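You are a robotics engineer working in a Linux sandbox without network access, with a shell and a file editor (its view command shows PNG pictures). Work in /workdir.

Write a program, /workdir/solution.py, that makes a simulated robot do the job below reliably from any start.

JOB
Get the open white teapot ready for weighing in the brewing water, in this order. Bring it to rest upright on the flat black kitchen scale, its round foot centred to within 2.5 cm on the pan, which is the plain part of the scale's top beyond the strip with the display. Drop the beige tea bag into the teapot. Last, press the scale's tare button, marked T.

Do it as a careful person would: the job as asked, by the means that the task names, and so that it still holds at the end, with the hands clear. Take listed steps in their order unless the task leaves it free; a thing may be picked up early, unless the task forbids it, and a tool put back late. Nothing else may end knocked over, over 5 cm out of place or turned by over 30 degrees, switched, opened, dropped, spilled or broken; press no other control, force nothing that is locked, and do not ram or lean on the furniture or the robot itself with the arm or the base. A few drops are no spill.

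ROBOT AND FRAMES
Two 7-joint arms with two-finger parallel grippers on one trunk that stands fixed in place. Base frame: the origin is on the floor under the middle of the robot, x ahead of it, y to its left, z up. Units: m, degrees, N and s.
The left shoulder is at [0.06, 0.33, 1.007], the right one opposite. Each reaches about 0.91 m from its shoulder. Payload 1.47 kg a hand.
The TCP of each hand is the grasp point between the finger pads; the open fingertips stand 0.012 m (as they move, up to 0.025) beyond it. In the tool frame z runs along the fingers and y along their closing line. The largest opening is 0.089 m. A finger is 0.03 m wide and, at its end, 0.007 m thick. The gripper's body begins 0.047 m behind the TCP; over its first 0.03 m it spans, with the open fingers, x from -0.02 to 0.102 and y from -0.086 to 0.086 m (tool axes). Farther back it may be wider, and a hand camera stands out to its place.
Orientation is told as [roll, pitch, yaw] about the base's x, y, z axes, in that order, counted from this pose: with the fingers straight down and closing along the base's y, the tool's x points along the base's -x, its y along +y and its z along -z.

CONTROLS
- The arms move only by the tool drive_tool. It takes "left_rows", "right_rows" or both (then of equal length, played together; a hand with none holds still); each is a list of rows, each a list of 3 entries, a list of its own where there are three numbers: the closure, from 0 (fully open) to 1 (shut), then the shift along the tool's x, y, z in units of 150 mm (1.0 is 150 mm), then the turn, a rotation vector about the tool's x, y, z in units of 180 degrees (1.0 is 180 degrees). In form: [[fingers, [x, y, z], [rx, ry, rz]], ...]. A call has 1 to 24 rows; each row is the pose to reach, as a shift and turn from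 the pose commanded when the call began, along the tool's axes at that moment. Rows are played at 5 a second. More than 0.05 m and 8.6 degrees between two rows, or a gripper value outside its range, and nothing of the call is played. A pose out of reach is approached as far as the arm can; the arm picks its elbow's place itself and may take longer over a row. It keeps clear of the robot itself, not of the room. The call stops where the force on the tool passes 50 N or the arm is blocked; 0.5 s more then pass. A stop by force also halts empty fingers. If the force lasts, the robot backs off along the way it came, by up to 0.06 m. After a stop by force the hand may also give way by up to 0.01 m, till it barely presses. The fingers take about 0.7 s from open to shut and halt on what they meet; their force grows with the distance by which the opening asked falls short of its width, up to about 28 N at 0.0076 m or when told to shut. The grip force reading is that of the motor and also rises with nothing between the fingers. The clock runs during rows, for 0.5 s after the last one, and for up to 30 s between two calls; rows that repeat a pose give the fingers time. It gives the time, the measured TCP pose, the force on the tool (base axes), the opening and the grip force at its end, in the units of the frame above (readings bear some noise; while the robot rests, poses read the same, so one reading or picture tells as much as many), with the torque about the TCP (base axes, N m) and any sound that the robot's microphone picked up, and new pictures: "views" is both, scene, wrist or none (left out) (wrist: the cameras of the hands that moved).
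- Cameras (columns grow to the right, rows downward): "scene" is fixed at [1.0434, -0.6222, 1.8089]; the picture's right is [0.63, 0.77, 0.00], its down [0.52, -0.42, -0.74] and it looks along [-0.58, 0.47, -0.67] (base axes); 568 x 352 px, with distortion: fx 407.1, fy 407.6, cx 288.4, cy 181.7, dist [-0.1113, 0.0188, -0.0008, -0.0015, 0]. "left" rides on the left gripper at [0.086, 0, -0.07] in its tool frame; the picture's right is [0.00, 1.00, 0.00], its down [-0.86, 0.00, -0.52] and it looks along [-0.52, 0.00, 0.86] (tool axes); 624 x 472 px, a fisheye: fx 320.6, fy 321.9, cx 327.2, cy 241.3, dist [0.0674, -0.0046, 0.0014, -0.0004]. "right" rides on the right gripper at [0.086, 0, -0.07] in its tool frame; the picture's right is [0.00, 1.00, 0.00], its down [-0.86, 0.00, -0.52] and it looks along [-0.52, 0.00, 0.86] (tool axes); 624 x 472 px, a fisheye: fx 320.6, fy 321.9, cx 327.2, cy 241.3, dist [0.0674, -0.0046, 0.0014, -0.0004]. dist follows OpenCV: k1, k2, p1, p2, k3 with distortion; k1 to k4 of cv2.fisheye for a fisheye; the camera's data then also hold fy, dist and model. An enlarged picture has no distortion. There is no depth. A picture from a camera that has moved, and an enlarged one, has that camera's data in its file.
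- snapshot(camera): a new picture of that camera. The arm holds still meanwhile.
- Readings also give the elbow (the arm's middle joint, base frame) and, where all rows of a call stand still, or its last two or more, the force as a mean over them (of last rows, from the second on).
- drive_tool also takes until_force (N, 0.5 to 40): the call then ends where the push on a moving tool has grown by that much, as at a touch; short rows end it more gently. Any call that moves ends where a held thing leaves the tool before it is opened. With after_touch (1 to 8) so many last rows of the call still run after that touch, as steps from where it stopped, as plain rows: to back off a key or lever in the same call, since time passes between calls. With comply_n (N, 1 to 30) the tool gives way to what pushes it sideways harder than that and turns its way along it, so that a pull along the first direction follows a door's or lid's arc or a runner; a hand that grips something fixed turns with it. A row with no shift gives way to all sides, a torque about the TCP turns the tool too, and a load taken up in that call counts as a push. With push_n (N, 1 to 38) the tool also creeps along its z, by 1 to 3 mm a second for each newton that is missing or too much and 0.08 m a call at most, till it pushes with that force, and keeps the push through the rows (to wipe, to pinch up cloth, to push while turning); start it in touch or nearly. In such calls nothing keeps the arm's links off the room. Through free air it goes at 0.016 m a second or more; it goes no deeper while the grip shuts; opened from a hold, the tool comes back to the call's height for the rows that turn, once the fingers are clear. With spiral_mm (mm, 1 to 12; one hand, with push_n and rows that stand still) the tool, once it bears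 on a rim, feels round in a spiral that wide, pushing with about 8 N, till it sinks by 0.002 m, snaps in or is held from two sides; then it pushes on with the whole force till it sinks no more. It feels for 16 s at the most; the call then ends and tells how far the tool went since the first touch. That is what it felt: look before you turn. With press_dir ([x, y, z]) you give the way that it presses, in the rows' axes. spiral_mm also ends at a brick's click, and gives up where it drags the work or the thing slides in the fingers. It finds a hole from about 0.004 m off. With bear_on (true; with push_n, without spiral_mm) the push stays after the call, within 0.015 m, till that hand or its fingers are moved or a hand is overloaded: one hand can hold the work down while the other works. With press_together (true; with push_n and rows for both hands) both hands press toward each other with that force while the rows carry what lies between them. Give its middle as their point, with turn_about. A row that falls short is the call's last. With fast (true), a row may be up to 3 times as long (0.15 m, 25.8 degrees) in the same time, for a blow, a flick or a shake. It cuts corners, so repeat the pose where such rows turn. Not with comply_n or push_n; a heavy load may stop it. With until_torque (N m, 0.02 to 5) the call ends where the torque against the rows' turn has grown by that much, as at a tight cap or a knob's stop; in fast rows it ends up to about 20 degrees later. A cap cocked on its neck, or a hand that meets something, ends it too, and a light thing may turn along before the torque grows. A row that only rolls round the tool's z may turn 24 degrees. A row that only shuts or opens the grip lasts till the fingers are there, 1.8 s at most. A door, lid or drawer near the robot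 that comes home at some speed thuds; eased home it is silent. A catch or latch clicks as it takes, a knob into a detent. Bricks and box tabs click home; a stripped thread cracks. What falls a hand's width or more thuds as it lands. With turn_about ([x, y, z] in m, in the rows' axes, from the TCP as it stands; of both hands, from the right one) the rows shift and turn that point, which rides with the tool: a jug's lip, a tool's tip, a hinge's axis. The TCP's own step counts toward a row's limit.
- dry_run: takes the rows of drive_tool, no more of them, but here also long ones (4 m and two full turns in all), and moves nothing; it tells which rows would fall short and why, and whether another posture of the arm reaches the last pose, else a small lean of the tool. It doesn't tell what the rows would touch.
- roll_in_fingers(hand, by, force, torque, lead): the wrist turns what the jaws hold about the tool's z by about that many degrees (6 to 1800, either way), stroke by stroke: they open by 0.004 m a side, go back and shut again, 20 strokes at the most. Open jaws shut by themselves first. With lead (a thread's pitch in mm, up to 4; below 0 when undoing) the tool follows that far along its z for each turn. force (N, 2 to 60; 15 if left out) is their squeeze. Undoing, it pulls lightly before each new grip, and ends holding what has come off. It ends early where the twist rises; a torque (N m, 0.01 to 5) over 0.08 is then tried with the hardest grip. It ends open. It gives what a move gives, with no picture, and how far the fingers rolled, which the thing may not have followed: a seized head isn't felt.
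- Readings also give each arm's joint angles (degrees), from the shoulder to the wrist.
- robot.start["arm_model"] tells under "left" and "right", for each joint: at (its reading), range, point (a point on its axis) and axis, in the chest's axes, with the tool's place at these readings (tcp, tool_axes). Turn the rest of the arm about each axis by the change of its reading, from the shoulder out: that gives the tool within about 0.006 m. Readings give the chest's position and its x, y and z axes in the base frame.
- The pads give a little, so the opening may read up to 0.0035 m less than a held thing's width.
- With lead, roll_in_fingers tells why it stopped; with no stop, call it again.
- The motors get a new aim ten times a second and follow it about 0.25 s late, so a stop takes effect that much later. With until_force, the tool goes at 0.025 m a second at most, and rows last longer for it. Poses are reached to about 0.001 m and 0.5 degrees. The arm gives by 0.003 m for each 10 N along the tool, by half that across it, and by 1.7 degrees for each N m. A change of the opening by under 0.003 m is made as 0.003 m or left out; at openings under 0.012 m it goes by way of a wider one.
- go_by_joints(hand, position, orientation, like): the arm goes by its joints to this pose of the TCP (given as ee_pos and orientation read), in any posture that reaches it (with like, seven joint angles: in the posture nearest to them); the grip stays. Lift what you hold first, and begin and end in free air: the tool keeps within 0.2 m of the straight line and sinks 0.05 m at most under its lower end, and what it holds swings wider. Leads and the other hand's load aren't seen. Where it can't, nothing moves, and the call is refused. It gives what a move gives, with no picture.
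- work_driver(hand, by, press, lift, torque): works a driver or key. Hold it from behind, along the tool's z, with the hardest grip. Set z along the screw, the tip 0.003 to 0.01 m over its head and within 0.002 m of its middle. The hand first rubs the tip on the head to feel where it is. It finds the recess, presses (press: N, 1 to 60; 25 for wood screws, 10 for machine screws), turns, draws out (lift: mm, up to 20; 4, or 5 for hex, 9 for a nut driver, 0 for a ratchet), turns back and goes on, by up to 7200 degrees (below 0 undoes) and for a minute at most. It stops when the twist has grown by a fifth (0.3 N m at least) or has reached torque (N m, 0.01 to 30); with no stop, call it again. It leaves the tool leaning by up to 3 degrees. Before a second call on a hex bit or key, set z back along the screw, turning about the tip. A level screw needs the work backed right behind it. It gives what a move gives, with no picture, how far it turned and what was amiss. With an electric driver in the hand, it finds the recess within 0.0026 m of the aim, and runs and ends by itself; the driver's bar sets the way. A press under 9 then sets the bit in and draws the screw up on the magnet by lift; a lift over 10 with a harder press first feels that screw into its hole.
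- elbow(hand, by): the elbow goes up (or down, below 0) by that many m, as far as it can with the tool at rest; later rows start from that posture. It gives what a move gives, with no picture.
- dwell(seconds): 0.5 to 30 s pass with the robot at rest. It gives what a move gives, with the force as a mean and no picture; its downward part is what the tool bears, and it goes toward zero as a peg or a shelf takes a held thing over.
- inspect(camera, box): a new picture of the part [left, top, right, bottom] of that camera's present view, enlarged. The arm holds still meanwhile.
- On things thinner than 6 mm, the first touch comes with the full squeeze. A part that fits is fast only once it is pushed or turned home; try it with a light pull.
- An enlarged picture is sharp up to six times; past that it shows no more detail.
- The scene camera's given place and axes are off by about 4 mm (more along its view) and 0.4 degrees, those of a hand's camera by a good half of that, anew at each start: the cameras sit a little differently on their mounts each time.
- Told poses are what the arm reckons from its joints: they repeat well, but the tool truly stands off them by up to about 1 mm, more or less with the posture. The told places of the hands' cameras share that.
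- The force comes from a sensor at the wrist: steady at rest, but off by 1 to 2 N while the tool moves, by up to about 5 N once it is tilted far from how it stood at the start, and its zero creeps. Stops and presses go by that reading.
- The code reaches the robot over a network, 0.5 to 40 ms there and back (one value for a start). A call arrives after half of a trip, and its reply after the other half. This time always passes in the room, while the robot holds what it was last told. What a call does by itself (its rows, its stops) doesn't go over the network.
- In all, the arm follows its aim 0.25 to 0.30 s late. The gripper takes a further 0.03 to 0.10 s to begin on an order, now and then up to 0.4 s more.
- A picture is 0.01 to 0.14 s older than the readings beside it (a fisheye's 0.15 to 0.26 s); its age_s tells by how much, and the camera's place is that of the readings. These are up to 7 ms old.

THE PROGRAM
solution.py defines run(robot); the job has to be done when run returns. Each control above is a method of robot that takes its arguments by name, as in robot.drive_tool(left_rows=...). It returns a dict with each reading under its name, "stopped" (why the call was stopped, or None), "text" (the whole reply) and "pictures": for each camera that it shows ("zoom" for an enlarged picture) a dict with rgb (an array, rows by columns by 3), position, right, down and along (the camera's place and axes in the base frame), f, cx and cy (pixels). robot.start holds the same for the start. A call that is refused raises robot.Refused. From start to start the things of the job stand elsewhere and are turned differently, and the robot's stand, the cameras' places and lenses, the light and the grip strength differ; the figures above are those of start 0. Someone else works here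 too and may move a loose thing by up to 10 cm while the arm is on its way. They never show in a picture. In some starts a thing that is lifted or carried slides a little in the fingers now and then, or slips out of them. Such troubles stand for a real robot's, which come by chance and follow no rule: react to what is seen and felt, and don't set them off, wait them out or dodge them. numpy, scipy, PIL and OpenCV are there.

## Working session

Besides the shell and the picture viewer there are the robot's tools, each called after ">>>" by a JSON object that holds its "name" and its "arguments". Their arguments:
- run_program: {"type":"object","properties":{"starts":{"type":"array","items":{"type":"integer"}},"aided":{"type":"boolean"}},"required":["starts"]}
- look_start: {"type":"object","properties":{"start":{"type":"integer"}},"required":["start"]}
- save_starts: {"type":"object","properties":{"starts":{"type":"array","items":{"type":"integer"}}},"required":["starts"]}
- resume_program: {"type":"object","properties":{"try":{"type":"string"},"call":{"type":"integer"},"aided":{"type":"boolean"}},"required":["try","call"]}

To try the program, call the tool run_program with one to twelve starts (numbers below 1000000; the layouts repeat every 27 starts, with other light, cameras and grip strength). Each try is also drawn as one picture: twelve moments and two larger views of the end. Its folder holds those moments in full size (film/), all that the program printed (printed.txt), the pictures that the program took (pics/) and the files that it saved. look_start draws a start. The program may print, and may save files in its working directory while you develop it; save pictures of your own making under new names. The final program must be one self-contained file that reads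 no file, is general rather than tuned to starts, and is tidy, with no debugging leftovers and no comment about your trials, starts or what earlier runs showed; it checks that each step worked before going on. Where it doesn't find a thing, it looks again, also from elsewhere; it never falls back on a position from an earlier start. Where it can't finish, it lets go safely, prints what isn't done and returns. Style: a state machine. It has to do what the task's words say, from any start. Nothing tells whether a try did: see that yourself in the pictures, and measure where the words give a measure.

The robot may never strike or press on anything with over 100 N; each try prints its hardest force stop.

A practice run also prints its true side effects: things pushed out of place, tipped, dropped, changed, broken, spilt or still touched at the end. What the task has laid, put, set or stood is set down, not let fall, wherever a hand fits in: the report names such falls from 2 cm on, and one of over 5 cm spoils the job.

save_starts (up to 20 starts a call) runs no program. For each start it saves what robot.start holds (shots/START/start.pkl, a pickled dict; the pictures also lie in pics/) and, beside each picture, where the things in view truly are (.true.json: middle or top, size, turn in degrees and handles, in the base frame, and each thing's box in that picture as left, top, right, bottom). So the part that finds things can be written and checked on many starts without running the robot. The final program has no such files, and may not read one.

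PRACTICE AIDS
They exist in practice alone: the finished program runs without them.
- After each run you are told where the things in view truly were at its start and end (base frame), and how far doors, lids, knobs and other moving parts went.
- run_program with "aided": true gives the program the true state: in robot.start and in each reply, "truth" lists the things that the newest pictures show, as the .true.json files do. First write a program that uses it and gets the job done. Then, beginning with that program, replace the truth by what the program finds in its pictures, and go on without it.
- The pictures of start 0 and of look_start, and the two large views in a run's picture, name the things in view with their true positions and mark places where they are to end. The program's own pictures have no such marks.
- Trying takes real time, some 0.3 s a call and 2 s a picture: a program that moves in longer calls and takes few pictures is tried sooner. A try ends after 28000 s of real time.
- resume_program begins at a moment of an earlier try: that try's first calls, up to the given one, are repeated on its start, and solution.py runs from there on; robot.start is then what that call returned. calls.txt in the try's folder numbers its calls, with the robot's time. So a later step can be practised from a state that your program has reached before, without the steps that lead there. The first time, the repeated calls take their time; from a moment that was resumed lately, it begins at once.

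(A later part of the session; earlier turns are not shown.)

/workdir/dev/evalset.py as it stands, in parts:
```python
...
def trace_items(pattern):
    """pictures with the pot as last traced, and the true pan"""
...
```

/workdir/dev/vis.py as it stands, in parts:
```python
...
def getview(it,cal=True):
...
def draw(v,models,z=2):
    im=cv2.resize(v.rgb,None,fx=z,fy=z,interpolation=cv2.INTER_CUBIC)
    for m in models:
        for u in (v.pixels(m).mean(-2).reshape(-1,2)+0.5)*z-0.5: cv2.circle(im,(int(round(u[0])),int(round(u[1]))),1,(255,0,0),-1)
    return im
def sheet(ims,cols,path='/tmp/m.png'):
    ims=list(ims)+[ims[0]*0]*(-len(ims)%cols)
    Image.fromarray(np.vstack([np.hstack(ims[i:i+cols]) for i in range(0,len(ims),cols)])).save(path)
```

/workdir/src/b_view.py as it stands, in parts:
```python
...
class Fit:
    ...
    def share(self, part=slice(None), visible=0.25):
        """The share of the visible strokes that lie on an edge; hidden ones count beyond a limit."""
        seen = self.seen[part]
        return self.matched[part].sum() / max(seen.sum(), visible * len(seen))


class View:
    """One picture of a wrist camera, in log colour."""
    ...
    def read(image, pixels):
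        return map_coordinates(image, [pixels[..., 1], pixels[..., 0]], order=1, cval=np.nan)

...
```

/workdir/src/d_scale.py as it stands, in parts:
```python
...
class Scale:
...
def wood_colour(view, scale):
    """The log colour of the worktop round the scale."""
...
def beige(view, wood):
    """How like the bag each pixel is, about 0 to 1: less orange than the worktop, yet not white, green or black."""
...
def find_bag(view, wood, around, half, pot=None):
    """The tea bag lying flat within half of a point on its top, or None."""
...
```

>>> {"name": "run_program", "arguments": {"starts": [21,23,24,25,26,27,28,29,30,31,32,33]}}

```text
start 21: the program ran to its end; ended at 177 s after 122 calls; force stops 0; side effects: none; picture: runs/017_start21/film.png
truly, at the start (base frame, m): teapot middle [0.622, -0.151, 0.969], turned -180.0 degrees; kitchen scale pan top [0.678, 0.13, 0.928], turned -92.0 degrees; tea bag middle [0.6, 0.32, 0.915]; teapot top [0.618, -0.151, 0.918], turned -180.0 degrees; kitchen scale tare button middle [0.572, 0.078, 0.929], slid to -0.0 (shut 0.0, open 0.002)
truly, at the end (base frame, m): teapot middle [0.682, 0.132, 0.987], turned 179.0 degrees; kitchen scale pan top [0.678, 0.13, 0.928], turned -92.0 degrees; tea bag middle [0.675, 0.136, 0.941]; teapot top [0.679, 0.132, 0.936], turned 179.0 degrees; kitchen scale tare button middle [0.572, 0.078, 0.929], slid to -0.0 (shut 0.0, open 0.002); large cup button middle [0.688, 0.344, 1.09], slid to -0.0 (shut 0.0, open 0.002); small cup button middle [0.688, 0.37, 1.09], slid to -0.0 (shut 0.0, open 0.002); coffee machine lid middle [0.742, 0.4, 1.145], turned to -0.0 degrees (shut 0.0, open 100.0); power button middle [0.688, 0.452, 1.09], slid to -0.0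 (shut 0.0, open 0.002); kitchen scale middle [0.66, 0.13, 0.919], turned -92.0 degrees; drip tray middle [0.754, 0.4, 0.936], turned -90.0 degrees; pod coffee machine middle [0.862, 0.4, 1.029], turned -90.0 degrees
truly, parts that move: kitchen scale tare button slides from 0 (shut) to 2 (open) mm: -0 at the start, -0 to 1.5 on the way, -0 at the end; large cup button slides from 0 (shut) to 2 (open) mm: -0 at the start, -0 to -0 on the way, -0 at the end; small cup button slides from 0 (shut) to 2 (open) mm: -0 at the start, -0 to -0 on the way, -0 at the end; coffee machine lid turns from 0 (shut) to 100 (open) degrees: -0 at the start, -0 to -0 on the way, -0 at the end; power button slides from 0 (shut) to 2 (open) mm: -0 at the start, -0 to -0 on the way, -0 at the end; dishwasher program dial turns from 0 (shut) to 240 (open) degrees: 0 at the start, 0 to 0 on the way, 0 at the end; microwave power dial turns from 0 (shut) to 180 (open) degrees: 180 at the start, 180 to 180 on the way, 180 at the end; microwave timer dial turns from 0 (shut) to 300 (open) degrees: 0 at the start, 0 to 0 on the way, 0 at the end
survey reach_for_pot reach_for_pot grip_pot carry_pot reach_for_pot grip_pot carry_pot check_pot seek_bag reach_for_bag grip_bag drop_bag check_pot press_tare
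heard 114 click
Done: teapot centred on the scale; tea bag in the teapot; tare pressed

start 23: the program ran to its end; ended at 124 s after 89 calls; force stops 0; side effects: none; picture: runs/017_start23/film.png
truly, at the start (base frame, m): teapot middle [0.668, -0.02, 0.969], turned -180.0 degrees; kitchen scale pan top [0.728, 0.179, 0.928], turned -92.0 degrees; tea bag middle [0.65, 0.37, 0.915]; kitchen scale tare button middle [0.622, 0.128, 0.929], slid to -0.0 (shut 0.0, open 0.002)
truly, at the end (base frame, m): teapot middle [0.733, 0.179, 0.987], turned 180.0 degrees; kitchen scale pan top [0.728, 0.179, 0.928], turned -92.0 degrees; tea bag middle [0.723, 0.18, 0.941]; teapot top [0.73, 0.179, 0.936], turned 180.0 degrees; kitchen scale tare button middle [0.622, 0.128, 0.929], slid to -0.0 (shut 0.0, open 0.002); large cup button middle [0.738, 0.394, 1.09], slid to -0.0 (shut 0.0, open 0.002); small cup button middle [0.738, 0.42, 1.09], slid to -0.0 (shut 0.0, open 0.002); kitchen scale middle [0.71, 0.18, 0.919], turned -92.0 degrees; coffee machine lid middle [0.792, 0.45, 1.145], turned to -0.0 degrees (shut 0.0, open 100.0); power button middle [0.738, 0.502, 1.09], slid to -0.0 (shut 0.0, open 0.002); dishwasher program dial middle [0.591, 0.244, 0.777], turned to 0.0 degrees (shut 0.0, open 240.0)
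truly, parts that move: kitchen scale tare button slides from 0 (shut) to 2 (open) mm: -0 at the start, -0 to 1.5 on the way, -0 at the end; large cup button slides from 0 (shut) to 2 (open) mm: -0 at the start, -0 to -0 on the way, -0 at the end; small cup button slides from 0 (shut) to 2 (open) mm: -0 at the start, -0 to -0 on the way, -0 at the end; coffee machine lid turns from 0 (shut) to 100 (open) degrees: -0 at the start, -0 to -0 on the way, -0 at the end; power button slides from 0 (shut) to 2 (open) mm: -0 at the start, -0 to -0 on the way, -0 at the end; dishwasher program dial turns from 0 (shut) to 240 (open) degrees: 0 at the start, 0 to 0 on the way, 0 at the end; microwave power dial turns from 0 (shut) to 180 (open) degrees: 180 at the start, 180 to 180 on the way, 180 at the end; microwave timer dial turns from 0 (shut) to 300 (open) degrees: 0 at the start, 0 to 0 on the way, 0 at the end
survey reach_for_pot grip_pot carry_pot check_pot seek_bag reach_for_bag grip_bag drop_bag check_pot press_tare
heard 81 click
Done: teapot centred on the scale; tea bag in the teapot; tare pressed

start 24: the program ran to its end; ended at 122 s after 89 calls; force stops 0; side effects: none; picture: runs/017_start24/film.png
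truly, at the start (base frame, m): teapot middle [0.674, 0.004, 0.969], turned -180.0 degrees; kitchen scale pan top [0.728, 0.179, 0.928], turned -92.0 degrees; tea bag middle [0.65, 0.37, 0.915]; kitchen scale tare button middle [0.622, 0.128, 0.929], slid to -0.0 (shut 0.0, open 0.002)
truly, at the end (base frame, m): teapot middle [0.732, 0.182, 0.987], turned -179.0 degrees; kitchen scale pan top [0.728, 0.179, 0.928], turned -92.0 degrees; tea bag middle [0.719, 0.186, 0.941]; teapot top [0.729, 0.181, 0.936], turned -179.0 degrees; kitchen scale tare button middle [0.622, 0.128, 0.929], slid to -0.0 (shut 0.0, open 0.002); large cup button middle [0.738, 0.394, 1.09], slid to -0.0 (shut 0.0, open 0.002); small cup button middle [0.738, 0.42, 1.09], slid to -0.0 (shut 0.0, open 0.002); kitchen scale middle [0.71, 0.18, 0.919], turned -92.0 degrees; coffee machine lid middle [0.792, 0.45, 1.145], turned to -0.0 degrees (shut 0.0, open 100.0); power button middle [0.738, 0.502, 1.09], slid to -0.0 (shut 0.0, open 0.002); dishwasher program dial middle [0.591, 0.244, 0.777], turned to 0.0 degrees (shut 0.0, open 240.0)
truly, parts that move: kitchen scale tare button slides from 0 (shut) to 2 (open) mm: -0 at the start, -0 to 1.3 on the way, -0 at the end; large cup button slides from 0 (shut) to 2 (open) mm: -0 at the start, -0 to -0 on the way, -0 at the end; small cup button slides from 0 (shut) to 2 (open) mm: -0 at the start, -0 to -0 on the way, -0 at the end; coffee machine lid turns from 0 (shut) to 100 (open) degrees: -0 at the start, -0 to -0 on the way, -0 at the end; power button slides from 0 (shut) to 2 (open) mm: -0 at the start, -0 to -0 on the way, -0 at the end; dishwasher program dial turns from 0 (shut) to 240 (open) degrees: 0 at the start, 0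 to 0 on the way, 0 at the end; microwave power dial turns from 0 (shut) to 180 (open) degrees: 180 at the start, 180 to 180 on the way, 180 at the end; microwave timer dial turns from 0 (shut) to 300 (open) degrees: 0 at the start, 0 to 0 on the way, 0 at the end
survey reach_for_pot grip_pot carry_pot check_pot seek_bag reach_for_bag grip_bag drop_bag check_pot press_tare
heard 81 click
Done: teapot centred on the scale; tea bag in the teapot; tare pressed

start 25: the program ran to its end; ended at 127 s after 89 calls; force stops 0; side effects: none; picture: runs/017_start25/film.png
truly, at the start (base frame, m): teapot middle [0.624, -0.077, 0.969], turned -180.0 degrees; kitchen scale pan top [0.678, 0.179, 0.928], turned -92.0 degrees; tea bag middle [0.6, 0.37, 0.915]; kitchen scale tare button middle [0.572, 0.128, 0.929], slid to -0.0 (shut 0.0, open 0.002); large cup button middle [0.688, 0.394, 1.09], slid to -0.0 (shut 0.0, open 0.002)
truly, at the end (base frame, m): teapot middle [0.682, 0.182, 0.987], turned 179.0 degrees; kitchen scale pan top [0.678, 0.179, 0.928], turned -92.0 degrees; tea bag middle [0.67, 0.187, 0.941]; teapot top [0.679, 0.182, 0.936], turned 179.0 degrees; kitchen scale tare button middle [0.572, 0.128, 0.929], slid to -0.0 (shut 0.0, open 0.002); large cup button middle [0.688, 0.394, 1.09], slid to -0.0 (shut 0.0, open 0.002); small cup button middle [0.688, 0.42, 1.09], slid to -0.0 (shut 0.0, open 0.002); coffee machine lid middle [0.742, 0.45, 1.145], turned to -0.0 degrees (shut 0.0, open 100.0); kitchen scale middle [0.66, 0.18, 0.919], turned -92.0 degrees; power button middle [0.688, 0.502, 1.09], slid to -0.0 (shut 0.0, open 0.002); drip tray middle [0.754, 0.45, 0.936], turned -90.0 degrees; pod coffee machine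 middle [0.862, 0.45, 1.029], turned -90.0 degrees
truly, parts that move: kitchen scale tare button slides from 0 (shut) to 2 (open) mm: -0 at the start, -0 to 1.2 on the way, -0 at the end; large cup button slides from 0 (shut) to 2 (open) mm: -0 at the start, -0 to -0 on the way, -0 at the end; small cup button slides from 0 (shut) to 2 (open) mm: -0 at the start, -0 to -0 on the way, -0 at the end; coffee machine lid turns from 0 (shut) to 100 (open) degrees: -0 at the start, -0 to -0 on the way, -0 at the end; power button slides from 0 (shut) to 2 (open) mm: -0 at the start, -0 to -0 on the way, -0 at the end; dishwasher program dial turns from 0 (shut) to 240 (open) degrees: 0 at the start, 0 to 0 on the way, 0 at the end; microwave power dial turns from 0 (shut) to 180 (open) degrees: 180 at the start, 180 to 180 on the way, 180 at the end; microwave timer dial turns from 0 (shut) to 300 (open) degrees: 0 at the start, 0 to 0 on the way, 0 at the end
survey reach_for_pot grip_pot carry_pot check_pot seek_bag reach_for_bag grip_bag drop_bag check_pot press_tare
heard 81 click
Done: teapot centred on the scale; tea bag in the teapot; tare pressed

start 26: the program ran to its end; ended at 128 s after 89 calls; force stops 0; side effects: none; picture: runs/017_start26/film.png
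truly, at the start (base frame, m): teapot middle [0.674, -0.123, 0.969], turned -180.0 degrees; kitchen scale pan top [0.728, 0.13, 0.928], turned -92.0 degrees; tea bag middle [0.65, 0.32, 0.915]; kitchen scale tare button middle [0.622, 0.078, 0.929], slid to -0.0 (shut 0.0, open 0.002)
truly, at the end (base frame, m): teapot middle [0.732, 0.132, 0.987], turned 179.0 degrees; kitchen scale pan top [0.728, 0.13, 0.928], turned -92.0 degrees; tea bag middle [0.721, 0.139, 0.941]; teapot top [0.729, 0.132, 0.936], turned 179.0 degrees; kitchen scale tare button middle [0.622, 0.078, 0.929], slid to -0.0 (shut 0.0, open 0.002); large cup button middle [0.738, 0.344, 1.09], slid to -0.0 (shut 0.0, open 0.002); small cup button middle [0.738, 0.37, 1.09], slid to -0.0 (shut 0.0, open 0.002); coffee machine lid middle [0.792, 0.4, 1.145], turned to -0.0 degrees (shut 0.0, open 100.0); power button middle [0.738, 0.452, 1.09], slid to -0.0 (shut 0.0, open 0.002); kitchen scale middle [0.71, 0.13, 0.919], turned -92.0 degrees; drip tray middle [0.804, 0.4, 0.936], turned -90.0 degrees; dishwasher program dial middle [0.591, 0.194, 0.777], turned to 0.0 degrees (shut 0.0, open 240.0)
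truly, parts that move: kitchen scale tare button slides from 0 (shut) to 2 (open) mm: -0 at the start, -0 to 0.8 on the way, -0 at the end; large cup button slides from 0 (shut) to 2 (open) mm: -0 at the start, -0 to -0 on the way, -0 at the end; small cup button slides from 0 (shut) to 2 (open) mm: -0 at the start, -0 to -0 on the way, -0 at the end; power button slides from 0 (shut) to 2 (open) mm: -0 at the start, -0 to -0 on the way, -0 at the end; coffee machine lid turns from 0 (shut) to 100 (open) degrees: -0 at the start, -0 to -0 on the way, -0 at the end; dishwasher program dial turns from 0 (shut) to 240 (open) degrees: 0 at the start, 0 to 0 on the way, 0 at the end; microwave power dial turns from 0 (shut) to 180 (open) degrees: 180 at the start, 180 to 180 on the way, 180 at the end; microwave timer dial turns from 0 (shut) to 300 (open) degrees: 0 at the start, 0 to 0 on the way, 0 at the end
survey reach_for_pot grip_pot carry_pot check_pot seek_bag reach_for_bag grip_bag drop_bag check_pot press_tare
heard 81 click
Done: teapot centred on the scale; tea bag in the teapot; tare pressed

start 27: the program ran to its end; ended at 125 s after 89 calls; force stops 0; side effects: none; picture: runs/017_start27/film.png
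truly, at the start (base frame, m): teapot middle [0.719, -0.074, 0.969], turned -180.0 degrees; kitchen scale pan top [0.778, 0.129, 0.928], turned -92.0 degrees; tea bag middle [0.7, 0.32, 0.915]; kitchen scale tare button middle [0.672, 0.078, 0.929], slid to -0.0 (shut 0.0, open 0.002)
truly, at the end (base frame, m): teapot middle [0.784, 0.131, 0.987], turned 180.0 degrees; kitchen scale pan top [0.778, 0.129, 0.928], turned -92.0 degrees; tea bag middle [0.771, 0.131, 0.941]; teapot top [0.78, 0.131, 0.936], turned 180.0 degrees; kitchen scale tare button middle [0.672, 0.078, 0.929], slid to -0.0 (shut 0.0, open 0.002); large cup button middle [0.788, 0.344, 1.09], slid to -0.0 (shut 0.0, open 0.002); small cup button middle [0.788, 0.37, 1.09], slid to -0.0 (shut 0.0, open 0.002); power button middle [0.788, 0.452, 1.09], slid to -0.0 (shut 0.0, open 0.002); coffee machine lid middle [0.842, 0.4, 1.145], turned to -0.0 degrees (shut 0.0, open 100.0); kitchen scale middle [0.76, 0.13, 0.919], turned -92.0 degrees; dishwasher program dial middle [0.641, 0.194, 0.777], turned to 0.0 degrees (shut 0.0, open 240.0)
truly, parts that move: kitchen scale tare button slides from 0 (shut) to 2 (open) mm: -0 at the start, -0 to 1.1 on the way, -0 at the end; large cup button slides from 0 (shut) to 2 (open) mm: -0 at the start, -0 to -0 on the way, -0 at the end; small cup button slides from 0 (shut) to 2 (open) mm: -0 at the start, -0 to -0 on the way, -0 at the end; power button slides from 0 (shut) to 2 (open) mm: -0 at the start, -0 to -0 on the way, -0 at the end; coffee machine lid turns from 0 (shut) to 100 (open) degrees: -0 at the start, -0 to -0 on the way, -0 at the end; dishwasher program dial turns from 0 (shut) to 240 (open) degrees: 0 at the start, 0 to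 0 on the way, 0 at the end; microwave power dial turns from 0 (shut) to 180 (open) degrees: 180 at the start, 180 to 180 on the way, 180 at the end; microwave timer dial turns from 0 (shut) to 300 (open) degrees: 0 at the start, 0 to 0 on the way, 0 at the end
survey reach_for_pot grip_pot carry_pot check_pot seek_bag reach_for_bag grip_bag drop_bag check_pot press_tare
heard 81 click
Done: teapot centred on the scale; tea bag in the teapot; tare pressed

start 28: the program ran to its end; ended at 124 s after 89 calls; force stops 0; side effects: none; picture: runs/017_start28/film.png
truly, at the start (base frame, m): teapot middle [0.622, -0.117, 0.969], turned -180.0 degrees; kitchen scale pan top [0.678, 0.129, 0.928], turned -92.0 degrees; tea bag middle [0.6, 0.32, 0.915]; kitchen scale tare button middle [0.572, 0.078, 0.929], slid to -0.0 (shut 0.0, open 0.002); large cup button middle [0.688, 0.344, 1.09], slid to -0.0 (shut 0.0, open 0.002); small cup button middle [0.688, 0.37, 1.09], slid to -0.0 (shut 0.0, open 0.002)
truly, at the end (base frame, m): teapot middle [0.682, 0.13, 0.987], turned -178.0 degrees; kitchen scale pan top [0.678, 0.129, 0.928], turned -92.0 degrees; tea bag middle [0.671, 0.133, 0.941]; teapot top [0.678, 0.13, 0.936], turned -178.0 degrees; kitchen scale tare button middle [0.572, 0.078, 0.929], slid to -0.0 (shut 0.0, open 0.002); large cup button middle [0.688, 0.344, 1.09], slid to -0.0 (shut 0.0, open 0.002); small cup button middle [0.688, 0.37, 1.09], slid to -0.0 (shut 0.0, open 0.002); coffee machine lid middle [0.742, 0.4, 1.145], turned to -0.0 degrees (shut 0.0, open 100.0); power button middle [0.688, 0.452, 1.09], slid to -0.0 (shut 0.0, open 0.002); kitchen scale middle [0.66, 0.13, 0.919], turned -92.0 degrees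; drip tray middle [0.754, 0.4, 0.936], turned -90.0 degrees; pod coffee machine middle [0.862, 0.4, 1.029], turned -90.0 degrees
truly, parts that move: kitchen scale tare button slides from 0 (shut) to 2 (open) mm: -0 at the start, -0 to 1.2 on the way, -0 at the end; large cup button slides from 0 (shut) to 2 (open) mm: -0 at the start, -0 to -0 on the way, -0 at the end; small cup button slides from 0 (shut) to 2 (open) mm: -0 at the start, -0 to -0 on the way, -0 at the end; coffee machine lid turns from 0 (shut) to 100 (open) degrees: -0 at the start, -0 to -0 on the way, -0 at the end; power button slides from 0 (shut) to 2 (open) mm: -0 at the start, -0 to -0 on the way, -0 at the end; dishwasher program dial turns from 0 (shut) to 240 (open) degrees: 0 at the start, 0 to 0 on the way, 0 at the end; microwave power dial turns from 0 (shut) to 180 (open) degrees: 180 at the start, 180 to 180 on the way, 180 at the end; microwave timer dial turns from 0 (shut) to 300 (open) degrees: 0 at the start, 0 to 0 on the way, 0 at the end
survey reach_for_pot grip_pot carry_pot check_pot seek_bag reach_for_bag grip_bag drop_bag check_pot press_tare
heard 81 click
Done: teapot centred on the scale; tea bag in the teapot; tare pressed

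start 29: the program ran to its end; ended at 123 s after 89 calls; force stops 0; side effects: none; picture: runs/017_start29/film.png
truly, at the start (base frame, m): teapot middle [0.667, -0.07, 0.969], turned -180.0 degrees; kitchen scale pan top [0.728, 0.18, 0.928], turned -92.0 degrees; tea bag middle [0.65, 0.37, 0.915]; kitchen scale tare button middle [0.622, 0.128, 0.929], slid to -0.0 (shut 0.0, open 0.002)
truly, at the end (base frame, m): teapot middle [0.733, 0.18, 0.987], turned -180.0 degrees; kitchen scale pan top [0.728, 0.18, 0.928], turned -92.0 degrees; tea bag middle [0.719, 0.179, 0.941]; teapot top [0.73, 0.18, 0.936], turned -180.0 degrees; kitchen scale tare button middle [0.622, 0.128, 0.929], slid to -0.0 (shut 0.0, open 0.002); large cup button middle [0.738, 0.394, 1.09], slid to -0.0 (shut 0.0, open 0.002); small cup button middle [0.738, 0.42, 1.09], slid to -0.0 (shut 0.0, open 0.002); kitchen scale middle [0.71, 0.18, 0.919], turned -92.0 degrees; coffee machine lid middle [0.792, 0.45, 1.145], turned to -0.0 degrees (shut 0.0, open 100.0); power button middle [0.738, 0.502, 1.09], slid to -0.0 (shut 0.0, open 0.002); dishwasher program dial middle [0.591, 0.244, 0.777], turned to 0.0 degrees (shut 0.0, open 240.0)
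truly, parts that move: kitchen scale tare button slides from 0 (shut) to 2 (open) mm: -0 at the start, -0 to 1.6 on the way, -0 at the end; coffee machine lid turns from 0 (shut) to 100 (open) degrees: -0 at the start, -0 to -0 on the way, -0 at the end; power button slides from 0 (shut) to 2 (open) mm: -0 at the start, -0 to -0 on the way, -0 at the end; dishwasher program dial turns from 0 (shut) to 240 (open) degrees: 0 at the start, 0 to 0 on the way, 0 at the end; large cup button slides from 0 (shut) to 2 (open) mm: -0 at the start, -0 to -0 on the way, -0 at the end; small cup button slides from 0 (shut) to 2 (open) mm: -0 at the start, -0 to -0 on the way, -0 at the end; microwave power dial turns from 0 (shut) to 180 (open) degrees: 180 at the start, 180 to 180 on the way, 180 at the end; microwave timer dial turns from 0 (shut) to 300 (open) degrees: 0 at the start, 0 to 0 on the way, 0 at the end
survey reach_for_pot grip_pot carry_pot check_pot seek_bag reach_for_bag grip_bag drop_bag check_pot press_tare
heard 81 click
Done: teapot centred on the scale; tea bag in the teapot; tare pressed

start 30: the program ran to its end; ended at 158 s after 114 calls; force stops 0; side effects: none; picture: runs/017_start30/film.png
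truly, at the start (base frame, m): teapot middle [0.72, -0.161, 0.969], turned -180.0 degrees; kitchen scale pan top [0.778, 0.13, 0.928], turned -92.0 degrees; tea bag middle [0.7, 0.32, 0.915]; kitchen scale tare button middle [0.672, 0.078, 0.929], slid to -0.0 (shut 0.0, open 0.002)
truly, at the end (base frame, m): teapot middle [0.782, 0.126, 0.987], turned 177.0 degrees; kitchen scale pan top [0.778, 0.13, 0.928], turned -92.0 degrees; tea bag middle [0.771, 0.129, 0.941]; teapot top [0.778, 0.127, 0.936], turned 177.0 degrees; kitchen scale tare button middle [0.672, 0.078, 0.929], slid to -0.0 (shut 0.0, open 0.002); large cup button middle [0.788, 0.344, 1.09], slid to -0.0 (shut 0.0, open 0.002); small cup button middle [0.788, 0.37, 1.09], slid to -0.0 (shut 0.0, open 0.002); power button middle [0.788, 0.452, 1.09], slid to -0.0 (shut 0.0, open 0.002); coffee machine lid middle [0.842, 0.4, 1.145], turned to -0.0 degrees (shut 0.0, open 100.0); kitchen scale middle [0.76, 0.13, 0.919], turned -92.0 degrees; dishwasher program dial middle [0.641, 0.194, 0.777], turned to 0.0 degrees (shut 0.0, open 240.0)
truly, parts that move: kitchen scale tare button slides from 0 (shut) to 2 (open) mm: -0 at the start, -0 to 1.5 on the way, -0 at the end; large cup button slides from 0 (shut) to 2 (open) mm: -0 at the start, -0 to -0 on the way, -0 at the end; small cup button slides from 0 (shut) to 2 (open) mm: -0 at the start, -0 to -0 on the way, -0 at the end; power button slides from 0 (shut) to 2 (open) mm: -0 at the start, -0 to -0 on the way, -0 at the end; coffee machine lid turns from 0 (shut) to 100 (open) degrees: -0 at the start, -0 to -0 on the way, -0 at the end; dishwasher program dial turns from 0 (shut) to 240 (open) degrees: 0 at the start, 0 to 0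 on the way, 0 at the end; microwave power dial turns from 0 (shut) to 180 (open) degrees: 180 at the start, 180 to 180 on the way, 180 at the end; microwave timer dial turns from 0 (shut) to 300 (open) degrees: 0 at the start, 0 to 0 on the way, 0 at the end
survey reach_for_pot grip_pot carry_pot reach_for_pot grip_pot carry_pot check_pot seek_bag reach_for_bag grip_bag drop_bag check_pot press_tare
heard 106 click
Done: teapot centred on the scale; tea bag in the teapot; tare pressed

start 31: the program ran to its end; ended at 170 s after 121 calls; force stops 0; side effects: none; picture: runs/017_start31/film.png
truly, at the start (base frame, m): teapot middle [0.668, -0.191, 0.969], turned -180.0 degrees; kitchen scale pan top [0.728, 0.129, 0.928], turned -92.0 degrees; tea bag middle [0.65, 0.32, 0.915]; kitchen scale tare button middle [0.622, 0.078, 0.929], slid to -0.0 (shut 0.0, open 0.002)
truly, at the end (base frame, m): teapot middle [0.734, 0.129, 0.987], turned -179.0 degrees; kitchen scale pan top [0.728, 0.129, 0.928], turned -92.0 degrees; tea bag middle [0.725, 0.142, 0.941]; teapot top [0.73, 0.129, 0.936], turned -179.0 degrees; kitchen scale tare button middle [0.622, 0.078, 0.929], slid to -0.0 (shut 0.0, open 0.002); large cup button middle [0.738, 0.344, 1.09], slid to -0.0 (shut 0.0, open 0.002); small cup button middle [0.738, 0.37, 1.09], slid to -0.0 (shut 0.0, open 0.002); power button middle [0.738, 0.452, 1.09], slid to -0.0 (shut 0.0, open 0.002); coffee machine lid middle [0.792, 0.4, 1.145], turned to -0.0 degrees (shut 0.0, open 100.0); kitchen scale middle [0.71, 0.13, 0.919], turned -92.0 degrees; drip tray middle [0.804, 0.4, 0.936], turned -90.0 degrees; dishwasher program dial middle [0.591, 0.194, 0.777], turned to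 0.0 degrees (shut 0.0, open 240.0)
truly, parts that move: kitchen scale tare button slides from 0 (shut) to 2 (open) mm: -0 at the start, -0 to 0.7 on the way, -0 at the end; large cup button slides from 0 (shut) to 2 (open) mm: -0 at the start, -0 to -0 on the way, -0 at the end; small cup button slides from 0 (shut) to 2 (open) mm: -0 at the start, -0 to -0 on the way, -0 at the end; power button slides from 0 (shut) to 2 (open) mm: -0 at the start, -0 to -0 on the way, -0 at the end; coffee machine lid turns from 0 (shut) to 100 (open) degrees: -0 at the start, -0 to -0 on the way, -0 at the end; dishwasher program dial turns from 0 (shut) to 240 (open) degrees: 0 at the start, 0 to 0 on the way, 0 at the end; microwave power dial turns from 0 (shut) to 180 (open) degrees: 180 at the start, 180 to 180 on the way, 180 at the end; microwave timer dial turns from 0 (shut) to 300 (open) degrees: 0 at the start, 0 to 0 on the way, 0 at the end
survey reach_for_pot grip_pot carry_pot reach_for_pot grip_pot carry_pot check_pot seek_bag reach_for_bag grip_bag drop_bag check_pot press_tare
heard 113 click
Done: teapot centred on the scale; tea bag in the teapot; tare pressed

start 32: the program ran to its end; ended at 136 s after 99 calls; force stops 0; side effects: none; picture: runs/017_start32/film.png
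truly, at the start (base frame, m): teapot middle [0.674, -0.016, 0.969], turned -180.0 degrees; kitchen scale pan top [0.728, 0.18, 0.928], turned -92.0 degrees; tea bag middle [0.65, 0.37, 0.915]; kitchen scale tare button middle [0.622, 0.128, 0.929], slid to -0.0 (shut 0.0, open 0.002)
truly, at the end (base frame, m): teapot middle [0.733, 0.18, 0.987], turned 179.0 degrees; kitchen scale pan top [0.728, 0.18, 0.928], turned -92.0 degrees; tea bag middle [0.721, 0.183, 0.941]; teapot top [0.729, 0.18, 0.936], turned 179.0 degrees; kitchen scale tare button middle [0.622, 0.128, 0.929], slid to -0.0 (shut 0.0, open 0.002); large cup button middle [0.738, 0.394, 1.09], slid to -0.0 (shut 0.0, open 0.002); small cup button middle [0.738, 0.42, 1.09], slid to -0.0 (shut 0.0, open 0.002); kitchen scale middle [0.71, 0.18, 0.919], turned -92.0 degrees; coffee machine lid middle [0.792, 0.45, 1.145], turned to -0.0 degrees (shut 0.0, open 100.0); power button middle [0.738, 0.502, 1.09], slid to -0.0 (shut 0.0, open 0.002); dishwasher program dial middle [0.591, 0.244, 0.777], turned to 0.0 degrees (shut 0.0, open 240.0)
truly, parts that move: kitchen scale tare button slides from 0 (shut) to 2 (open) mm: -0 at the start, -0 to 0.7 on the way, -0 at the end; large cup button slides from 0 (shut) to 2 (open) mm: -0 at the start, -0 to -0 on the way, -0 at the end; small cup button slides from 0 (shut) to 2 (open) mm: -0 at the start, -0 to -0 on the way, -0 at the end; coffee machine lid turns from 0 (shut) to 100 (open) degrees: -0 at the start, -0 to -0 on the way, -0 at the end; dishwasher program dial turns from 0 (shut) to 240 (open) degrees: 0 at the start, 0 to 0 on the way, 0 at the end; power button slides from 0 (shut) to 2 (open) mm: -0 at the start, -0 to -0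 on the way, -0 at the end; microwave power dial turns from 0 (shut) to 180 (open) degrees: 180 at the start, 180 to 180 on the way, 180 at the end; microwave timer dial turns from 0 (shut) to 300 (open) degrees: 0 at the start, 0 to 0 on the way, 0 at the end
survey reach_for_pot grip_pot carry_pot check_pot seek_bag reach_for_bag grip_bag drop_bag check_pot press_tare
heard 91 click
Done: teapot centred on the scale; tea bag in the teapot; tare pressed

start 33: the program ran to its end; ended at 122 s after 89 calls; force stops 0; side effects: none; picture: runs/017_start33/film.png
truly, at the start (base frame, m): teapot middle [0.62, -0.045, 0.969], turned -180.0 degrees; kitchen scale pan top [0.678, 0.179, 0.928], turned -92.0 degrees; tea bag middle [0.6, 0.37, 0.915]; kitchen scale tare button middle [0.572, 0.128, 0.929], slid to -0.0 (shut 0.0, open 0.002); large cup button middle [0.688, 0.394, 1.09], slid to -0.0 (shut 0.0, open 0.002); small cup button middle [0.688, 0.42, 1.09], slid to -0.0 (shut 0.0, open 0.002); kitchen scale middle [0.66, 0.18, 0.919], turned -92.0 degrees
truly, at the end (base frame, m): teapot middle [0.684, 0.181, 0.987], turned -179.0 degrees; kitchen scale pan top [0.678, 0.179, 0.928], turned -92.0 degrees; tea bag middle [0.674, 0.193, 0.941]; teapot top [0.68, 0.181, 0.936], turned -179.0 degrees; kitchen scale tare button middle [0.572, 0.128, 0.929], slid to -0.0 (shut 0.0, open 0.002); large cup button middle [0.688, 0.394, 1.09], slid to -0.0 (shut 0.0, open 0.002); small cup button middle [0.688, 0.42, 1.09], slid to -0.0 (shut 0.0, open 0.002); coffee machine lid middle [0.742, 0.45, 1.145], turned to -0.0 degrees (shut 0.0, open 100.0); kitchen scale middle [0.66, 0.18, 0.919], turned -92.0 degrees; power button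 middle [0.688, 0.502, 1.09], slid to -0.0 (shut 0.0, open 0.002); drip tray middle [0.754, 0.45, 0.936], turned -90.0 degrees; pod coffee machine middle [0.862, 0.45, 1.029], turned -90.0 degrees
truly, parts that move: kitchen scale tare button slides from 0 (shut) to 2 (open) mm: -0 at the start, -0 to 1.5 on the way, -0 at the end; large cup button slides from 0 (shut) to 2 (open) mm: -0 at the start, -0 to -0 on the way, -0 at the end; small cup button slides from 0 (shut) to 2 (open) mm: -0 at the start, -0 to -0 on the way, -0 at the end; coffee machine lid turns from 0 (shut) to 100 (open) degrees: -0 at the start, -0 to -0 on the way, -0 at the end; power button slides from 0 (shut) to 2 (open) mm: -0 at the start, -0 to -0 on the way, -0 at the end; dishwasher program dial turns from 0 (shut) to 240 (open) degrees: 0 at the start, 0 to 0 on the way, 0 at the end; microwave power dial turns from 0 (shut) to 180 (open) degrees: 180 at the start, 180 to 180 on the way, 180 at the end; microwave timer dial turns from 0 (shut) to 300 (open) degrees: 0 at the start, 0 to 0 on the way, 0 at the end
survey reach_for_pot grip_pot carry_pot check_pot seek_bag reach_for_bag grip_bag drop_bag check_pot press_tare
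heard 81 click
Done: teapot centred on the scale; tea bag in the teapot; tare pressed
```

```bash
cd /workdir && grep -v "_scale" runs/017_start32/full.txt; grep -h "held_pot" runs/017_*/full.txt | awk '{print $(NF-7),$(NF-6),$(NF-5),$(NF-4),$(NF-3),$(NF-2),$(NF-1),$NF}' | sort | uniq | awk 'NR%4==0' | head -20; grep -h "bag_between\|bag_inside\|shows_weight" runs/017_*/full.txt | awk '{print $3,$4,$5,$6}' | sort | uniq -c | awk '{printf "%s %s %s %s; ",$2,$3,$4,$5}'
```

```text
[2 6.5] STATE survey
[7 9.8]     camera_error [ 0.0008 -0.0016 -0.0009] 
[7 9.8]     find_pot pot [ 0.6706 -0.0127  0.9106] tilt 0.7 yaw 2 [0.88 1.  ]
[10 14.5]     camera_error [ 0.0024 -0.0009 -0.0025] 
[10 14.5]     find_pot pot [ 0.6698 -0.0162  0.9088] tilt 0.1 yaw 0 [0.88 1.  ]
[10 14.5] STATE reach_for_pot
[14 21.2]     find_pot pot [ 0.6713 -0.0151  0.9098] tilt 0.6 yaw 0 [0.93 1.  ]
[17 24.4]     find_pot pot [0.7026 0.031  0.9066] tilt 3.0 yaw -2 [0.93 1.  ]
[21 29.5]     find_pot pot [0.7057 0.0314 0.9099] tilt 0.6 yaw -2 [0.89 1.  ]
[24 32.7]     find_pot pot [0.7043 0.032  0.9101] tilt 0.3 yaw -2 [0.84 0.91]
[24 32.7] STATE grip_pot
[28 40.4] STATE carry_pot
[31 43.6]     held_pot pot [0.6982 0.0331 0.9439] tilt 2.9 yaw -2 lift -6.2 w 0.0061 [1.   0.83]
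[37 48.8]     held_pot pot [0.7276 0.1821 0.944 ] tilt 2.9 yaw -2 lift -5.9 w 0.0061 [0.93 0.83]
[43 58.0]     set_pot_down pot [0.7279 0.1809 0.9303] tilt 2.8 yaw -2 lift 0.1 w 0.0200 [0.93 0.83]
[43 58.0] STATE check_pot
[47 63.2]     find_pot pot [0.7299 0.1809 0.9273] tilt 0.4 yaw 0 [0.88 1.  ]
[47 63.2]     bag_inside False 0.0
[47 63.2] STATE seek_bag
[50 67.4]     find_bag bag [0.649  0.3716 0.918 ] yaw 20.4 [0.94 1.  ]
[50 67.4] STATE reach_for_bag
[54 71.7]     find_bag bag [0.6493 0.3712 0.918 ] yaw 20.5 [0.87 1.  ]
[57 74.9]     find_bag None [0.67 0.22]
[57 74.9]     find_bag bag [0.6465 0.3699 0.936 ] yaw 20.4 [0.57 1.  ]
[60 78.2]     find_bag bag [0.6491 0.3715 0.918 ] yaw 19.9 [0.92 1.  ]
[63 82.0]     find_bag bag [0.6482 0.3705 0.918 ] yaw 20.4 [0.68 1.  ]
[63 82.0] STATE grip_bag
[71 91.7]     bag_between True 0.8
[71 91.7] STATE drop_bag
[74 94.4]     bag_between True 1.05
[74 94.4]     find_pot pot [0.7293 0.1822 0.9284] tilt 0.1 yaw 2 [0.83 1.  ]
[78 103.0] STATE check_pot
[83 107.2]     find_pot pot [0.7299 0.1808 0.9271] tilt 0.4 yaw 0 [0.88 1.  ]
[83 107.2]     bag_inside True 0.13
[83 107.2] STATE press_tare
[88 117.2]     find_pot pot [0.7289 0.1787 0.9278] tilt 0.3 yaw -2 [0.9 1. ]
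[88 117.2]     shows_weight True [0.9]
[91 124.2] heard 91 click
[96 129.7]     find_pot pot [0.7286 0.1789 0.9278] tilt 0.2 yaw -2 [0.93 1.  ]
[96 129.7]     shows_weight False [0.03]
[99 135.9] Done: teapot centred on the scale; tea bag in the teapot; tare pressed
-2 lift -6.2 w 0.0060 [0.93 1. ]
0 lift -6.2 w 0.0064 [0.93 1. ]
yaw -2 lift -5.8 w 0.0059 [1. 1.]
yaw -2 lift -6.0 w 0.0072 [0.87 0.83]
yaw -2 lift -6.3 w 0.0059 [0.87 0.83]
yaw 0 lift -5.9 w 0.0060 [1. 1.]
yaw 0 lift -6.2 w 0.0059 [1. 1.]
yaw 0 lift -6.3 w 0.0061 [1. 1.]
yaw 1 lift -5.9 w 0.0059 [1. 1.]
bag_between True 0.71 ; bag_between True 0.8 ; bag_between True 0.81 ; bag_between True 0.82 ; bag_between True 0.85 ; bag_between True 0.86 ; bag_between True 0.87 ; bag_between True 0.89 ; bag_between True 0.9 ; bag_between True 0.91 ; bag_between True 0.93 ; bag_between True 0.95 ; bag_between True 0.96 ; bag_between True 0.97 ; bag_between True 0.98 ; bag_between True 0.99 ; bag_between True 1.05 ; bag_between True 1.09 ; bag_inside False 0.0 ; bag_inside True 0.11 ; bag_inside True 0.13 ; bag_inside True 0.16 ; bag_inside True 0.18 ; bag_inside True 0.19 ; bag_inside True 0.2 ; bag_inside True 0.21 ; bag_inside True 0.25 ; bag_inside True 0.26 ; bag_inside True 0.27 ; shows_weight False [0.03] ; shows_weight False [0.04] ; shows_weight False [0.05] ; shows_weight False [0.07] ; shows_weight True [0.75] ; shows_weight True [0.76] ; shows_weight True [0.84] ; shows_weight True [0.88] ; shows_weight True [0.91] ; shows_weight True [0.95] ; shows_weight True [0.96] ; shows_weight True [0.9] ; shows_weight True [1.01] ; shows_weight True [1.02] ; shows_weight True [1.05] ; shows_weight True [1.18] ; 
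```

View /workdir/runs/017_start32/film.png

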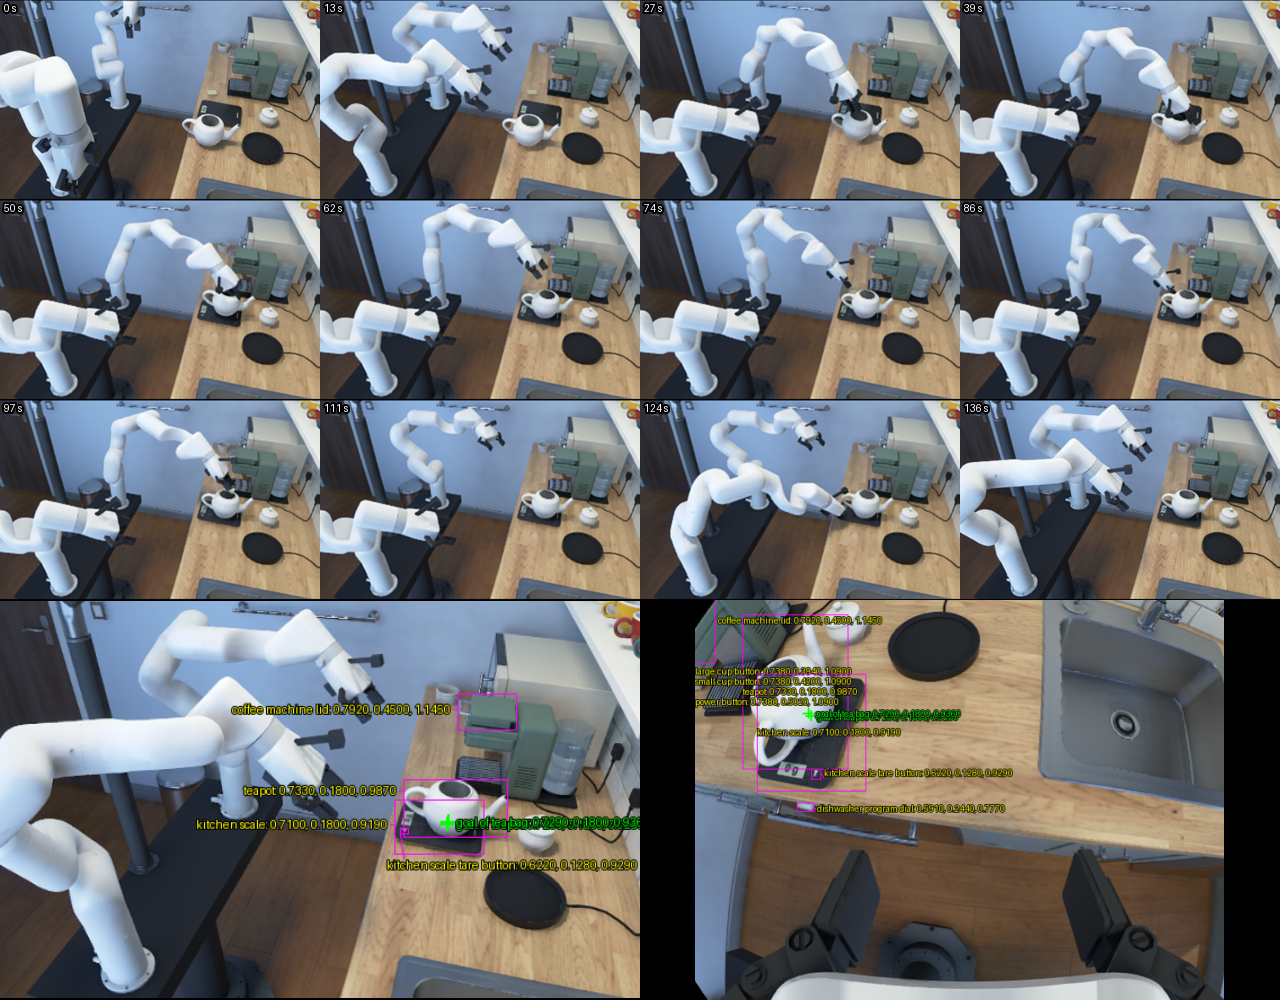

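```bash
cd /workdir && cat > /tmp/v5.py <<'EOF'
exec(open('/workdir/dev/evalset.py').read())
W={}; ims=[]
for it in trace_items('runs/017_start32'):
    if 'find_bag' not in it['what']: continue
    k=it['run']; v=getview(it)
    W.setdefault((k,it['cam']),wood_colour(v,Scale(it['pan'],-2)))
    if it['call'] in (57,63):
        of=View.fit
        def ff(self,image,model,start,*a):
            r=of(self,image,model,start,*a); print(np.round(start,4),np.round(r.values,4),r.share(visible=0.7)); ff.l.append(model(r.values)); return r
        ff.l=[]; View.fit=ff
        print(find_bag(v,W[k,it['cam']],np.array([0.6493,0.3712,0.918]),0.13,it['pot']))
        View.fit=of
        ims.append(draw(v,ff.l[:2])[250:750,400:900])
        lk=beige(v,W[k,it['cam']]); ims.append(cv2.resize(np.repeat((np.clip(lk/1.2,0,1)*255).astype(np.uint8)[125:375,200:450,None],3,2),None,fx=2,fy=2))
sheet(ims,4)
EOF
python /tmp/v5.py
```

```text
[ 0.6533  0.3722 60.      1.      1.    ] [ 0.6488  0.3703 50.3214  1.0011  0.9945] 0.2
[  0.6533   0.3722 150.       1.       1.    ] [  0.649    0.3714 147.2498   0.9948   0.999 ] 0.2
None
[ 0.6503  0.3662 50.      1.      1.    ] [ 0.6481  0.3705 20.5607  1.0075  1.0064] 1.0
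[  0.6503   0.3662 140.       1.       1.    ] [  0.6481   0.3703 112.4636   0.8368   1.2555] 0.775
Bag(middle=array([0.64812357, 0.37046169, 0.918     ]), yaw=20.560748921338714)
```

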